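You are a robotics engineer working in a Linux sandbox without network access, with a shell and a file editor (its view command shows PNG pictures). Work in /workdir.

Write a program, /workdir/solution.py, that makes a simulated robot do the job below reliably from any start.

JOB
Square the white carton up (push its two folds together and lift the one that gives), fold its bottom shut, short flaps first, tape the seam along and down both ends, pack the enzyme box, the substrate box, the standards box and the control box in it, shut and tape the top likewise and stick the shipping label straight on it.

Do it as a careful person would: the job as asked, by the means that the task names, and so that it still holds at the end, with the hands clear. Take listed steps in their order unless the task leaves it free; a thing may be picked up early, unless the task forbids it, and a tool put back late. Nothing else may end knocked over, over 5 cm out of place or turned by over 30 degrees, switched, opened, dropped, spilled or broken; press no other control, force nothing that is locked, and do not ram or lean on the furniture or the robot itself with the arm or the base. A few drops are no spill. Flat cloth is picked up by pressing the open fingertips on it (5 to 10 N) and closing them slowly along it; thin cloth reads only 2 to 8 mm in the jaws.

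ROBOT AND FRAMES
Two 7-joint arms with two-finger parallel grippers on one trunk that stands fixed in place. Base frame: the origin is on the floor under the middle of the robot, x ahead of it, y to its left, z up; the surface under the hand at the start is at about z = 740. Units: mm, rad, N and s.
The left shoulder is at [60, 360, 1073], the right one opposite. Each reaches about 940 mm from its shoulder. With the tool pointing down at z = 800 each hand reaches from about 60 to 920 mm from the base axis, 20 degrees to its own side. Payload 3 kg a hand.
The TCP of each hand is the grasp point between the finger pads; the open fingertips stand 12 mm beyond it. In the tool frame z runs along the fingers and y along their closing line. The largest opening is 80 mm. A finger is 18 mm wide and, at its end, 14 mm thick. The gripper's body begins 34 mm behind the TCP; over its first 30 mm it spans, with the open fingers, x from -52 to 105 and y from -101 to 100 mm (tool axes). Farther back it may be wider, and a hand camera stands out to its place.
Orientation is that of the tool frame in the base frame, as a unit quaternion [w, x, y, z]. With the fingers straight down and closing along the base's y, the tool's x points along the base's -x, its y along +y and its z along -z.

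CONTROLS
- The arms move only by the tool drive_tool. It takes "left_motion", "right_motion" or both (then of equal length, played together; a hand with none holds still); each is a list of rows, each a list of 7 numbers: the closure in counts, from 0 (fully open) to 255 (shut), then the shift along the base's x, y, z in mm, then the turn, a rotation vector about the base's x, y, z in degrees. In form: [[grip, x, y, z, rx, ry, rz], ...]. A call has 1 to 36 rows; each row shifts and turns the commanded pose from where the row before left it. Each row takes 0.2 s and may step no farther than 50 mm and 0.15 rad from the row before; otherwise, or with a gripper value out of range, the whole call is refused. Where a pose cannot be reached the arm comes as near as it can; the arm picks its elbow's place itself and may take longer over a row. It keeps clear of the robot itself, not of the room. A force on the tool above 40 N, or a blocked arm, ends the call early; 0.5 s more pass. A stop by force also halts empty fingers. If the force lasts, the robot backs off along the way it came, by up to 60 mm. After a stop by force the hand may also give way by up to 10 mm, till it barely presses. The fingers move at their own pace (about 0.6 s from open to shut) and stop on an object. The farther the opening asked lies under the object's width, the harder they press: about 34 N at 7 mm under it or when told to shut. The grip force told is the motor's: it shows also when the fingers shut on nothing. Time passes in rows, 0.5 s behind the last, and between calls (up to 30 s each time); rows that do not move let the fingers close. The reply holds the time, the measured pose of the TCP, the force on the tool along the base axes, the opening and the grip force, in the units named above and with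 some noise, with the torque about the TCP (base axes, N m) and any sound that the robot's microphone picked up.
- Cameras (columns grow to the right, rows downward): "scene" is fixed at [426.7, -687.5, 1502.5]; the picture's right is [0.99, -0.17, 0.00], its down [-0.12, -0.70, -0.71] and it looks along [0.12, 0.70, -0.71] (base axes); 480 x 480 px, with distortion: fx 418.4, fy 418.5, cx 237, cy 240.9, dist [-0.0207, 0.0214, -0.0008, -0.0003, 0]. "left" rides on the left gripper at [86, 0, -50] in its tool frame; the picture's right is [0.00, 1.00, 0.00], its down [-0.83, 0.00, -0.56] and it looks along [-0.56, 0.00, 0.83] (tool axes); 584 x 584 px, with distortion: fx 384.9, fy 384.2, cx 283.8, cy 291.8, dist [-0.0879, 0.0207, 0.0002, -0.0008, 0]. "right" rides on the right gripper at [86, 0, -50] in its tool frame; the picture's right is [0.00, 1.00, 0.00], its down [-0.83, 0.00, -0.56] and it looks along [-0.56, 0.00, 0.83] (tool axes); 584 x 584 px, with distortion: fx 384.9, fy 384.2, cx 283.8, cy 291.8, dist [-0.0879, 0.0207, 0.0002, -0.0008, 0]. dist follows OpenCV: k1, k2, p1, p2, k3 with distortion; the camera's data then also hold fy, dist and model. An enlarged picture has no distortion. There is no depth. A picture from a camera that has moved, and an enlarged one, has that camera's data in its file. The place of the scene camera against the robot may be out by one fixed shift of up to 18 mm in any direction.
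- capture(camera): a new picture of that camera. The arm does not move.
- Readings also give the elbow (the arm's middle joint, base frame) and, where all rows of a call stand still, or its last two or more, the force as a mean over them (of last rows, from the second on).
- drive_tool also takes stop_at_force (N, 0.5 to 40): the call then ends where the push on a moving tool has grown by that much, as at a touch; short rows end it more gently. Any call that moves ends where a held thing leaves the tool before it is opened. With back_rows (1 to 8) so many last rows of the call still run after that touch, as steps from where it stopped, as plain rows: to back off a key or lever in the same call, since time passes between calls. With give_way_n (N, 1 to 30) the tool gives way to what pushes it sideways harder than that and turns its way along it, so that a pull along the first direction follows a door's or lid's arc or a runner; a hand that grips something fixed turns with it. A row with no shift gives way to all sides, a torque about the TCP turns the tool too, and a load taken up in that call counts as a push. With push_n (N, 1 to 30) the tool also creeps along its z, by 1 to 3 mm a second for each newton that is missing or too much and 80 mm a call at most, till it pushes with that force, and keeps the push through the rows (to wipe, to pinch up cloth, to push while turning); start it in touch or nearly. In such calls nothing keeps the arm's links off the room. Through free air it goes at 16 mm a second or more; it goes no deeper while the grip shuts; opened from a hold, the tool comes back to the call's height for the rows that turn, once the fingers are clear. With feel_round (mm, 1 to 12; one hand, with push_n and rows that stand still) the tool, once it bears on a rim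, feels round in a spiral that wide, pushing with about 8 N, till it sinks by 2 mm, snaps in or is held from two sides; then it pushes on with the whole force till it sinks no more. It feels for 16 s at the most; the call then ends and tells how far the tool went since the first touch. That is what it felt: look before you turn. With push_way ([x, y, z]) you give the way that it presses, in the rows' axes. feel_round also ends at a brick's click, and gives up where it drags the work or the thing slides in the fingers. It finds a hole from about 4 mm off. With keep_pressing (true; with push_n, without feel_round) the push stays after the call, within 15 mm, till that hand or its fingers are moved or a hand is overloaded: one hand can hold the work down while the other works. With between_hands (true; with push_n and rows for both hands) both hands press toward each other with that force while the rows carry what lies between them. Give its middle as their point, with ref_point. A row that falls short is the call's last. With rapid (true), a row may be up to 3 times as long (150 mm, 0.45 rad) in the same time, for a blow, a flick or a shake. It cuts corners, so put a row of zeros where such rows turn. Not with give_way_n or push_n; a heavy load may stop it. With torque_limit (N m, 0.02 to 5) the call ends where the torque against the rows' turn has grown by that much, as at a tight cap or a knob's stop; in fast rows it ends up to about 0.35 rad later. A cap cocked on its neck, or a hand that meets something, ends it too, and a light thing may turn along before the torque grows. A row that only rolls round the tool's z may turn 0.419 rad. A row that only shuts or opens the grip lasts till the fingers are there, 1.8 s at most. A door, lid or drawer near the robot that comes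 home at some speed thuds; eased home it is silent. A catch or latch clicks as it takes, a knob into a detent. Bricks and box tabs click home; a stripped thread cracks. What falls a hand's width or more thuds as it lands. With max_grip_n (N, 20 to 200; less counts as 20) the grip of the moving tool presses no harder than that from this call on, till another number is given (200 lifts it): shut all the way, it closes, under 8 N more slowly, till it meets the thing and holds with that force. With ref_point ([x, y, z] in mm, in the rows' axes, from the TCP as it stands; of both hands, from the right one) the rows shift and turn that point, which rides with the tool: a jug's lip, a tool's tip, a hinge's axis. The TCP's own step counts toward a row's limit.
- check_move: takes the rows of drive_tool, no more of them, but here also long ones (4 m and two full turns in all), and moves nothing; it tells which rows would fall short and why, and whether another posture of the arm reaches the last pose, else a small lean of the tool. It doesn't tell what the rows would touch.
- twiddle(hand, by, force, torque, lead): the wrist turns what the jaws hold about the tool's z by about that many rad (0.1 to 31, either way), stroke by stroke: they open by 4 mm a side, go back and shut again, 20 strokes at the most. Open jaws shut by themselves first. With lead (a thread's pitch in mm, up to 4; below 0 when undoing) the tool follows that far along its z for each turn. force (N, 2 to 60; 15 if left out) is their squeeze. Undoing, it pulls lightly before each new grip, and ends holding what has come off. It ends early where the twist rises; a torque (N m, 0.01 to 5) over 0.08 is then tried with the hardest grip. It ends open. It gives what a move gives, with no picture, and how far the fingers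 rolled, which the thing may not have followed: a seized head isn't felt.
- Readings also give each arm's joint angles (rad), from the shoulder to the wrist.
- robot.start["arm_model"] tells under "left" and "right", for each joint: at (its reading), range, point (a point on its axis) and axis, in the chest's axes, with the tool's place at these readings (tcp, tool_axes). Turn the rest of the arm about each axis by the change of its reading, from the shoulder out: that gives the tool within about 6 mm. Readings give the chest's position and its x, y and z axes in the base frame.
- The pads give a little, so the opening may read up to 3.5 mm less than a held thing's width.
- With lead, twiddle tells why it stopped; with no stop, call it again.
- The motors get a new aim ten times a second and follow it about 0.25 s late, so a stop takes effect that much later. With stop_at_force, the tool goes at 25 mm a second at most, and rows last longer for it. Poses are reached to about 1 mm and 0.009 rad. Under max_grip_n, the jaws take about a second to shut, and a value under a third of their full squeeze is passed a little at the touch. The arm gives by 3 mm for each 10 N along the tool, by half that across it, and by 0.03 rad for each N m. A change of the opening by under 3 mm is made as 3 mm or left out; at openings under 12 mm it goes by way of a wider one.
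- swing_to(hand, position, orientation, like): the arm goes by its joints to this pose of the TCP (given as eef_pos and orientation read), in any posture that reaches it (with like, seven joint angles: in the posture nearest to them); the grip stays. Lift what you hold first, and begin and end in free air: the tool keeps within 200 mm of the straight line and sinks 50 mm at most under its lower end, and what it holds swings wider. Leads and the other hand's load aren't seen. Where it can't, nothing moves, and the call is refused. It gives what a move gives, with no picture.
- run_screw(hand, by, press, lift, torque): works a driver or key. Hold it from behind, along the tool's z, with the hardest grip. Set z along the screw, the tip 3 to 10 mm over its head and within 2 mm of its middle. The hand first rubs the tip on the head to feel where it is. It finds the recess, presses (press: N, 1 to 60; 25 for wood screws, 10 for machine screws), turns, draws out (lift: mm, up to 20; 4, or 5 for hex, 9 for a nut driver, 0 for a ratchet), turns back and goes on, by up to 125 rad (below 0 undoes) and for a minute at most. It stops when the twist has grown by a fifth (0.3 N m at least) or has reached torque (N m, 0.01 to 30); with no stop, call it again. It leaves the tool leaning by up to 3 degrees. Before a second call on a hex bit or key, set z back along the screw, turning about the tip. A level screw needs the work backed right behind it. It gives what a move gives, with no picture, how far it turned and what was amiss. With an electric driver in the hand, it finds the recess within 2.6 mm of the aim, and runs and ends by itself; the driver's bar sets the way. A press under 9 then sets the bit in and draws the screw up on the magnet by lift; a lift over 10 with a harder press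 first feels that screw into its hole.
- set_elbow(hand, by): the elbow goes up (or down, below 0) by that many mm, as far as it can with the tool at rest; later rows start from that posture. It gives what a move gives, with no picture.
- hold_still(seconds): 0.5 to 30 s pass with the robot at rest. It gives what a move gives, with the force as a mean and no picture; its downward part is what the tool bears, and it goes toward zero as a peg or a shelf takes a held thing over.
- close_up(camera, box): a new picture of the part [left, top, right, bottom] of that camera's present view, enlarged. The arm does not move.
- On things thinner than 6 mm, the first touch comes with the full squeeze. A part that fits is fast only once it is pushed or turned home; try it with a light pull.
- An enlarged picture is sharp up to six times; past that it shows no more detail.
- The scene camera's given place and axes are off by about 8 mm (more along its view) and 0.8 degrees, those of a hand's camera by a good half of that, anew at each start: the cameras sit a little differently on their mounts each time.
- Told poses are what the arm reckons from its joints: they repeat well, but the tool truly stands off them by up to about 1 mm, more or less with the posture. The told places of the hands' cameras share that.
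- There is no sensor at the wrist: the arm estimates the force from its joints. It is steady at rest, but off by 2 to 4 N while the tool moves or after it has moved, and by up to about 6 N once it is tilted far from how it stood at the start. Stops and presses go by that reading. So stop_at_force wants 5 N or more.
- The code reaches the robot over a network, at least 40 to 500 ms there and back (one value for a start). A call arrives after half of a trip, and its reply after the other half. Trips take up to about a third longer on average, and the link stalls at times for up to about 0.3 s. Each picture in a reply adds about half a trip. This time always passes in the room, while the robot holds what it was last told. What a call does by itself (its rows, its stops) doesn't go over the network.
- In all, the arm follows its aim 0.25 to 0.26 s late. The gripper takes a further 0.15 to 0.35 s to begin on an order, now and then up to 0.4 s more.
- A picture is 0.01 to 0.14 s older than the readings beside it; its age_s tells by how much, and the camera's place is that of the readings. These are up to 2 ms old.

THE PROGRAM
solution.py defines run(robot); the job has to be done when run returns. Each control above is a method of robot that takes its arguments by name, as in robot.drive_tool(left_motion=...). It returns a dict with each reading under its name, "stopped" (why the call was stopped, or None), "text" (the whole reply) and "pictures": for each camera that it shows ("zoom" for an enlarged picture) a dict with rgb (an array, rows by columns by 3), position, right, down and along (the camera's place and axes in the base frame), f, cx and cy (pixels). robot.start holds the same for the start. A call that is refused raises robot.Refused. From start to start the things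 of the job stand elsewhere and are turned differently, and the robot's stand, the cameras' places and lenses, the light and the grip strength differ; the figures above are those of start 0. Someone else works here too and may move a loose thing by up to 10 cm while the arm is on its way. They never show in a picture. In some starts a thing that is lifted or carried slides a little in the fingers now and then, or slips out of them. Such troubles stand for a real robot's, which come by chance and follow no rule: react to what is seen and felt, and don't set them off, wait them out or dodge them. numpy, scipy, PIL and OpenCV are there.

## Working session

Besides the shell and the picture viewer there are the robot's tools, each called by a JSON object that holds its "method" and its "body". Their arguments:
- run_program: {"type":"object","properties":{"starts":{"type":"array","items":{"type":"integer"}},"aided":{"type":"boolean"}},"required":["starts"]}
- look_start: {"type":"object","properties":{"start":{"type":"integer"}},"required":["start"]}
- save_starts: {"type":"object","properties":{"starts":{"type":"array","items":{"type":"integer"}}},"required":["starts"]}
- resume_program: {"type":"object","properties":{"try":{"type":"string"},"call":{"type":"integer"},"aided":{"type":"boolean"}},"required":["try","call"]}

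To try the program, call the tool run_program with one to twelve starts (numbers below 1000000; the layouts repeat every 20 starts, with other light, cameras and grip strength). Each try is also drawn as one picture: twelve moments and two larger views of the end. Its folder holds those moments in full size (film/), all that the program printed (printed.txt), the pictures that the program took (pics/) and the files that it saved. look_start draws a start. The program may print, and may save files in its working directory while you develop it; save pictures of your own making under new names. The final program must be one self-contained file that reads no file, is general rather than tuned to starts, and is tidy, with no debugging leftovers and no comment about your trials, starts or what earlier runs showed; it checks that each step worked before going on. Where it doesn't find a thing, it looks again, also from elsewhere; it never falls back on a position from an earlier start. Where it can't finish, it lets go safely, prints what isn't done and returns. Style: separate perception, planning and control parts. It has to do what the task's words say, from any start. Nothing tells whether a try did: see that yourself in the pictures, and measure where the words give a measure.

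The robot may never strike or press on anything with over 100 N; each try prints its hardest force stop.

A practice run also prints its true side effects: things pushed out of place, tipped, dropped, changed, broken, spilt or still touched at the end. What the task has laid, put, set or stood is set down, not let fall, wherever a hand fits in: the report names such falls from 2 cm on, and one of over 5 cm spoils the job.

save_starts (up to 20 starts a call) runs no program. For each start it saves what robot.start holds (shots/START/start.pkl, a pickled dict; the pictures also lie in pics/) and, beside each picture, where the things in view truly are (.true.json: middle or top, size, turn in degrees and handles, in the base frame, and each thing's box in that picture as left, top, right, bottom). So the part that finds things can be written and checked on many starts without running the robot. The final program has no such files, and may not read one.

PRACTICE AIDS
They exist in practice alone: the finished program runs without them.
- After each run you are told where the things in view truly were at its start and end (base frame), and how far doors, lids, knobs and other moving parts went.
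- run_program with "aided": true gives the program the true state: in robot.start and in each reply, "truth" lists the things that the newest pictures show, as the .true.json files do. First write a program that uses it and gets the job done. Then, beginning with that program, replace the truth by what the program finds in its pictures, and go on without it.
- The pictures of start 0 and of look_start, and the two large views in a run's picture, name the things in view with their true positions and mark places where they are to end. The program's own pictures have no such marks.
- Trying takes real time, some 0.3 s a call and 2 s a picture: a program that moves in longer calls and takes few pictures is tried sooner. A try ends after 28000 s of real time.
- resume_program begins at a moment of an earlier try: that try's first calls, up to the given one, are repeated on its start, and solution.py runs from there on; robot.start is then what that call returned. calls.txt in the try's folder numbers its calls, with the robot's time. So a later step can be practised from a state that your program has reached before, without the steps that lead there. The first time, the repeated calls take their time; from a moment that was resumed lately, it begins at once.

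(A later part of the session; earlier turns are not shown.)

View /workdir/tmp/m1.jpg

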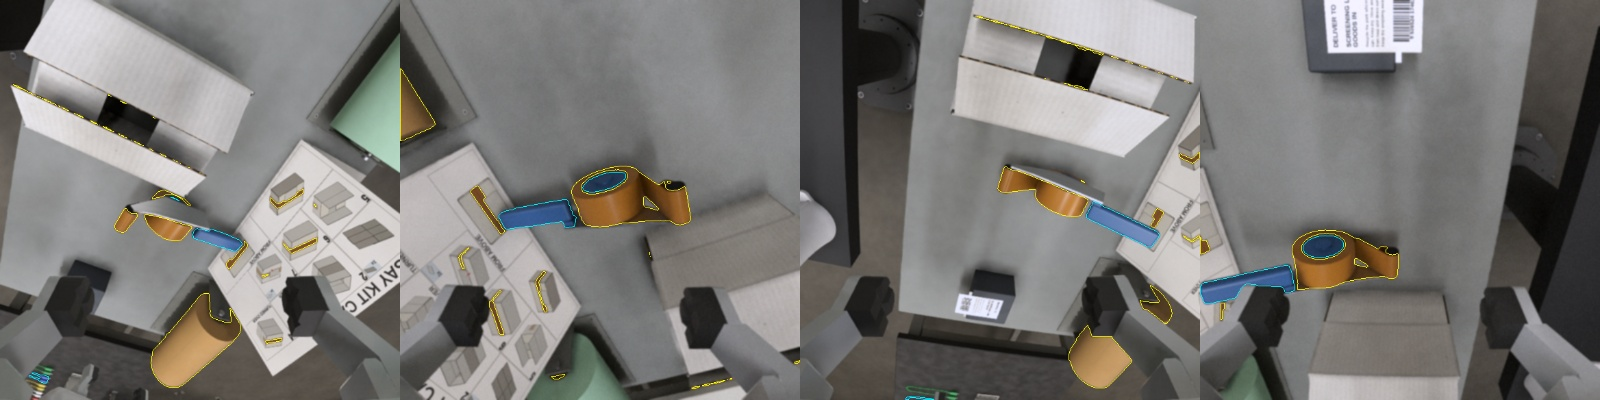

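```bash
cd /workdir && wc -l src/*.py
```

```text
    99 src/aid.py
   212 src/arms.py
   222 src/base.py
    18 src/extra.py
   816 src/job.py
   516 src/plan.py
   528 src/see.py
    14 src/truesee.py
  2425 total
```

```bash
cd /workdir && cat src/base.py && cat src/arms.py
```

```text
"""Sets up a flat carton, packs four boxes in it, tapes it shut and labels it.

Parts: geometry, perception (pictures -> places), planning (places -> tool poses) and control
(arm motions and the checked steps of the job). Lengths are in mm and angles in degrees.
"""
import itertools
from collections import namedtuple
from contextlib import contextmanager, suppress
from dataclasses import dataclass, replace
from functools import cached_property, partial

import cv2
import numpy as np
from scipy import ndimage, optimize
from scipy.spatial.transform import Rotation

# ======================================================================================
# Geometry
# ======================================================================================

X, Y, Z = np.eye(3)
CORNERS = np.array(list(itertools.product((-1.0, 1.0), repeat=3)))
HANDS = ("left", "right")
SHOULDER = {"left": np.array([60.0, 360, 1073]), "right": np.array([60.0, -360, 1073])}
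CAMERA_IN_TOOL, CAMERA_TILT = np.array([86.0, 0, -50]), 34.2
TABLE_Z = 740.0
TABLE_WIDTH = 1200.0

CARD = 3.5                                  # thickness of the card
HALF_LENGTH, HALF_WIDTH = 121.75, 86.75     # carton's middle to the middle of its walls
WALL, FLAP = 101.0, 85.5
RIM_BOTTOM_UP, RIM_UPRIGHT = 187.0, 102.75  # hinges of the upper long flaps over the table
BOX_SIZES = {"enzyme": (70, 45, 36), "substrate": (80, 50, 38),
             "standards": (75, 42, 34), "control": (60, 40, 32)}
LABEL_LENGTH, LABEL_WIDTH, FEEDER_HEIGHT = 114.0, 76.0, 75.0
LABEL_OVERHANG = 24.0                       # free end that stands out over the feeder
TAIL = 43.0                                 # how far the tape gun runs down each end wall


class Trouble(Exception):
    """A step did not go as planned."""


class NotSeen(Trouble):
    """The pictures don't show the thing."""


def vec(*parts):
    return np.array(parts if len(parts) > 1 else parts[0], float)


def unit(v):
    return vec(v) / np.linalg.norm(v, axis=-1, keepdims=True)


def sin(angle):
    return np.sin(np.radians(angle))


def cos(angle):
    return np.cos(np.radians(angle))


def wrap(angle, period=360):
    return (angle + period / 2) % period - period / 2


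def heading(v):
    return np.degrees(np.arctan2(v[1], v[0]))


def level_distance(a, b):
    return np.hypot(a[0] - b[0], a[1] - b[1])


def rot(axis, angle):
    return Rotation.from_rotvec(unit(axis) * np.radians(angle)).as_matrix()


def frame(z, y):
    """The rotation whose z axis is z and whose y axis is nearest to y."""
    z = unit(z)
    y = unit(y - z * np.dot(y, z))
    return np.column_stack([np.cross(y, z), y, z])


def flap_axes(out, angle):
    """A flap's direction from its hinge and the normal of its outer face."""
    return Z * cos(angle) - out * sin(angle), out * cos(angle) + Z * sin(angle)


def circle(middle, radius):
    return vec([middle + radius * vec(cos(a), sin(a), 0) for a in range(0, 360, 8)])


# The tape gun as it lies on its side plate: x from its handle to its roller, z up from the table.
GUN_GRIP, GUN_HANDLE_END, GUN_HANDLE_WIDTH = vec(-45, -18, 41.5), vec(-132, -18, 31), 22.0
GUN_ROLLER = vec(141.5, -50.5, 29)
GUN_ROLL, GUN_ROLL_RADIUS = vec(36.3, 9, 54), 54.0
GUN_HUB = circle(GUN_ROLL, 35.3)
GUN_HANDLE = (CORNERS[:, None] * (59.4, 4.9, 10.4) + (-87.6, -18, 30.7)
              + 5.4 * unit([c for c in itertools.product((-1, 0, 1), repeat=3) if any(c)])).reshape(-1, 3)
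GUN_ROLLER_RIMS = np.vstack([circle(GUN_ROLLER + up * Z, 12) for up in (-29, 25)])
GUN_ROLL_RIMS = np.vstack([circle(GUN_ROLL + up * Z, GUN_ROLL_RADIUS) for up in (-50, 0)])
GUN_PLATE = vec((-38, -31, 0), (-38, 22, 0), (64, 22, 0), (145, -47, 0), (141, -58, 0), (57, -47, 0))
GUN_TAPE = np.vstack([GUN_ROLL_RIMS, GUN_ROLLER_RIMS])
# The parts that it can rest on, and how it is then rolled and pitched.
GUN_RESTS = {"plate": (0, 0), "hub": (180, 0), "roll": (-90, 21.7), "tape": (-90, -49), "roller": (90, 6.6)}

PLACE = ("x", "y", "yaw")


@dataclass
class Place:
    """Where a thing is on the table; `along` and `across` are its own x and y."""
    x: float
    y: float
    yaw: float

    @property
    def along(self):
        return vec(cos(self.yaw), sin(self.yaw), 0)

    @property
    def across(self):
        return vec(-sin(self.yaw), cos(self.yaw), 0)

    def at(self, along=0.0, across=0.0, up=0.0):
        return vec(self.x, self.y, TABLE_Z + up) + self.along * along + self.across * across

    def to_base(self, points):
        return self.at() + np.asarray(points) @ rot(Z, self.yaw).T

    def to_own(self, points):
        return (points - self.at()) @ rot(Z, self.yaw)

    def towards(self, other, share=1.0):
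        """The same thing moved to another place, or part of the way."""
        return replace(self, **{name: getattr(self, name) * (1 - share) + getattr(other, name) * share
                                for name in PLACE})

    def near(self, other, distance, angle, period=360):
        return (level_distance(self.at(), other.at()) < distance
                and abs(wrap(self.yaw - other.yaw, period)) < angle)


@dataclass
class Box(Place):
    """A box; its size is length, width and height as it lies."""
    size: tuple

    @property
    def on_end(self):
        return self.size[2] == max(self.size)

    @property
    def leftwards(self):
        return self.along * np.sign(self.along[1])


@dataclass
class Gun(Place):
    """The tape gun, and the part of it that it rests on."""
    rest: str = "plate"

    @property
    def on_edge(self):
        return self.rest not in ("plate", "hub")

    @property
    def tilt(self):
        roll, pitch = GUN_RESTS[self.rest]
        return rot(Y, -pitch) @ rot(X, roll)

    def to_base(self, points):
        return super().to_base(points @ self.tilt.T - Z * (GUN_TAPE @ self.tilt[2]).min())


@dataclass
class Tube(Place):
    """The carton lying on its front wall, `along` from bottom to top; flat at a corner of 0."""
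    corner: float = 2.0

    @property
    def flat(self):
        return self.corner < 10

    def wall_direction(self, corner):
        return -self.across * cos(corner) + Z * sin(corner)


@dataclass
class Carton(Place):
    """The standing carton, `along` its seam. Its upper flaps stand up at 0 and are shut at 90."""
    rim: float = RIM_UPRIGHT
    left: float = 0.0
    right: float = 0.0
    near_flap: float = 0.0
    far_flap: float = 0.0
    skew: float = 0.0

    @property
    def shut(self):
        return min(self.left, self.right) > 85

    def holds(self, points):
        return (abs(self.to_own(points)[..., :2]) < (HALF_LENGTH + 12, HALF_WIDTH + 12)).all(-1)

    def lid(self, along=0.0, across=0.0, up=0.0):
        """A point given from the middle of the shut upper face."""
        return self.at(along, across, self.rim + CARD / 2 + up)


@dataclass
class Table:
    front: float
    left: float
    leaflet_foot: Place

    def holds(self, points):
        """Which points lie over the part of the table in front of the rolls at its back."""
        return (abs(points[..., :2] - (self.front + 250, self.left - TABLE_WIDTH / 2)) < (258, TABLE_WIDTH / 2 + 25)).all(-1)

# ======================================================================================
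# Control
# ======================================================================================

EASY_POSTURE = (0, 0, 0, 2.2, 0, 1, 0)
ELBOWS_OUT = {"left": (-0.6, 0.9, 1.0, 1.6, -0.9, 1.3, -0.7), "right": (1.8, 0.7, -1.0, 2.0, 0.7, 0.9, -1.1)}
SAFE_Z = TABLE_Z + 340
TRIES = 8


class Arms:
    """Moves the hands along lists of poses and keeps the newest readings."""

    def __init__(self, robot):
        self.robot = robot
        self.readings = robot.start
        self.sounds = ""
        self.aim = {hand: opened(self.pose(hand), self.width(hand)) for hand in HANDS}

    def pose(self, hand):
        w, x, y, z = self.readings[hand + "_orientation"]
        return Pose(vec(self.readings[hand + "_eef_pos"]), Rotation.from_quat([x, y, z, w]).as_matrix())

    def force(self, hand):
        return vec(self.readings[hand + "_ft_force"])

    def width(self, hand):
        return self.readings[hand + "_grip_width"]

    def joints(self, hand):
        return vec(self.readings[hand + "_joint angles"])

    def miss(self, hand, goal):
        """How far the hand is from a pose, in mm or in degrees."""
        pose = self.pose(hand)
        return max(np.linalg.norm(pose.p - goal.p), np.degrees(Rotation.from_matrix(pose.R @ goal.R.T).magnitude()))

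    def still_holds(self, hand):
        self.wait(1.5)
        return self.width(hand) > 15

    def call(self, control, **arguments):
        try:
            reply = getattr(self.robot, control)(**arguments)
        except self.robot.Refused as refusal:
            raise Trouble(f"{control} was refused: {refusal}") from refusal
        if "left_eef_pos" in reply:
            self.readings = reply
        self.sounds += str(reply.get("heard") or "")
        return reply

    def picture(self, camera):
        return self.call("capture", camera=camera)["pictures"][camera]

    def wait(self, seconds):
        self.call("hold_still", seconds=seconds)

    def take_aim_from_readings(self, *hands):
        for hand in hands:
            self.aim[hand] = opened(self.pose(hand), self.aim[hand].opening)

    def in_steps(self, paths, step, turn):
        """Cuts equally long paths into rows that the hands play together."""
        last = {hand: self.aim[hand] for hand in paths}
        for poses in zip(*paths.values()):
            goal = {hand: Pose(*(old if new is None else new for old, new in zip(last[hand], pose)))
                    for hand, pose in zip(paths, poses)}
            shift = {hand: goal[hand].p - last[hand].p for hand in paths}
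            spin = {hand: Rotation.from_matrix(goal[hand].R @ last[hand].R.T).as_rotvec()
                    for hand in paths}
            count = int(np.ceil(max(max(1, np.linalg.norm(shift[hand]) / step,
                                        np.linalg.norm(spin[hand]) / np.radians(turn))
                                    for hand in paths)))
            for share in np.arange(1, count + 1) / count:
                yield {hand: Pose(last[hand].p + shift[hand] * share,
                                  Rotation.from_rotvec(spin[hand] * share).as_matrix() @ last[hand].R,
                                  goal[hand].opening) for hand in paths}
            last = goal

    def row_to(self, hand, pose):
        last, self.aim[hand] = self.aim[hand], pose
        closure = int(round(np.clip(255 * (1 - pose.opening / 80), 0, 255)))
        spin = Rotation.from_matrix(pose.R @ last.R.T).as_rotvec(degrees=True)
        return [closure, *map(float, pose.p - last.p), *map(float, spin)]

    def move(self, step=40.0, turn=8.0, exact=True, gentle=False, **paths):
        """Plays left= and/or right= lists of poses, at most `step` and `turn` in a row. A stop
        is a Trouble, and so are a pose out of reach, if `exact`, and a touch, if `gentle`."""
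        guard = {"stop_at_force": 10} if gentle else {}
        steps = list(self.in_steps(paths, step, turn))
        for first in range(0, len(steps), 36):
            reply = self.call("drive_tool", **guard, **{
                hand + "_motion": [self.row_to(hand, poses[hand]) for poses in steps[first:first + 36]]
                for hand in paths})
            if reply["stopped"]:
                self.take_aim_from_readings(*HANDS)
                raise Trouble(f"the arm stopped: {reply['stopped']}")
            for hand in paths:
                if any(key.startswith(f"{hand} hand out of reach") for key in reply):
                    miss = self.miss(hand, self.aim[hand])
                    self.take_aim_from_readings(hand)
                    if exact and miss > 6:
                        raise Trouble(f"the {hand} hand fell {miss:.0f} mm short")

    def move_one(self, hand, *poses, **options):
        self.move(**{hand: poses}, **options)

    def move_both(self, pairs, **options):
        left, right = zip(*pairs)
        self.move(left=left, right=right, **options)

    def shift(self, hand, shift, **options):
        self.move_one(hand, Pose(self.aim[hand].p + shift), **options)

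    def drag(self, hand, path, clearance):
        """Comes down from `clearance` over the first pose, presses on what lies there and slides it along."""
        self.reach(**{hand: shifted(path[0], clearance * Z)})
        self.move_one(hand, shifted(path[0], 5 * Z), step=20)
        self.press_down(hand, 6, self.force(hand))
        depth = self.aim[hand].p - path[0].p
        self.move_one(hand, *(shifted(pose, depth) for pose in path), step=5, turn=3)
        self.shift(hand, clearance * Z)

    def back_off(self, hand):
        self.shift(hand, -60 * self.aim[hand].R[:, 2], step=15, exact=False)

    def set_down(self, hand, goal, slack, **options):
        """Moves gently to a pose; what the hand holds may touch down up to `slack` before it."""
        try:
            self.move_one(hand, Pose(goal.p, goal.R), step=4, gentle=True, **options)
        except Trouble:
            if self.miss(hand, goal) > slack:
                raise

    def set_opening(self, hand, opening):
        self.move_one(hand, Pose(opening=opening), Pose())

    def travel(self, **goals):
        """Goes through free air towards one pose a hand. A wide turn leads through the wrist's
        middle position, since the shorter way round may be barred by its stops."""
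        paths = {hand: [goal, Pose(), Pose()] for hand, goal in goals.items()}
        if any(np.trace(goal.R @ self.aim[hand].R.T) < 0 for hand, goal in goals.items()):
            for hand, goal in goals.items():
                paths[hand].insert(0, Pose((self.aim[hand].p + goal.p) / 2, DOWN))
        self.move(exact=False, **paths)

    def reach(self, **goals):
        """Travels, and makes up for what the way fell short."""
        self.travel(**goals)
        if any(self.miss(hand, goal) > 3 for hand, goal in goals.items()):
            self.wait(0.5)
            self.take_aim_from_readings(*goals)
            self.move(**{hand: [goal, Pose()] for hand, goal in goals.items()})
        self.take_aim_from_readings(*goals)

    def swing(self, hand, pose, posture):
        """Goes by the joints to a pose high in free air, in the posture nearest the given one."""
        x, y, z, w = map(float, Rotation.from_matrix(pose.R).as_quat())
        reply = self.call("swing_to", hand=hand, position=list(map(float, pose.p)),
                          orientation=[w, x, y, z], like=list(map(float, posture)))
        self.take_aim_from_readings(hand)
        if reply["stopped"]:
            raise Trouble(f"the arm stopped: {reply['stopped']}")

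    def untwist(self):
        """Brings an elbow that has wandered aside up again. The hands have to be high."""
        for hand in HANDS:
            joints = self.joints(hand)
            if abs(joints[2]) > 1.3 or joints[1] < -0.8:
                self.swing(hand, self.pose(hand), EASY_POSTURE)

    def raise_left_elbow(self):
        """Up and a little inwards. The hand has to be high."""
        self.call("set_elbow", hand="left", by=200)
        outwards = self.joints("left")[2] + 0.35
        if abs(outwards) > 0.3:
            self.swing("left", self.aim["left"], self.joints("left") + outwards * vec(0.9, 0, -1, 0, 0.3, 0, 0))

    def reach_side_by_side(self, **goals):
        """For poses one behind the other: the elbows are turned outwards first, high up, since
        the forearms would bar each other's way."""
        high = {hand: goal._replace(p=vec(goal.p[0], goal.p[1] + 170 * (hand == "left"), SAFE_Z))
                for hand, goal in goals.items()}
        self.travel(**high)
        for hand in HANDS:
            self.swing(hand, high[hand], ELBOWS_OUT[hand])
        self.reach(**goals)

    def press_down(self, hand, force, unloaded):
        """Goes deeper in small steps till the hand presses with this force."""
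        for _ in range(8):
            if self.force(hand)[2] - unloaded[2] < force:
                self.shift(hand, -1.5 * Z)

    def rise(self, *hands):
        """Straight up, to above everything on the table."""
        self.move(exact=False, **{hand: [Pose(np.maximum(self.aim[hand].p, (-np.inf, -np.inf, SAFE_Z)))]
                                  for hand in hands})

    def rest(self, *hands):
        """Up and to the hand's own side, and out of any twisted posture."""
        rest = {hand: Pose(vec(480, SHOULDER[hand][1] * 1.2, SAFE_Z), DOWN) for hand in hands}
        self.rise(*hands)
        for hand in hands:
            if abs(self.joints(hand)[6]) > 2.4:
                self.swing(hand, rest[hand], EASY_POSTURE)
        self.move(exact=False, **{hand: [rest[hand]] for hand in hands})
        for hand in hands:
            if np.abs(self.joints(hand) - EASY_POSTURE).max() > 0.8:
                self.swing(hand, rest[hand], EASY_POSTURE)
```

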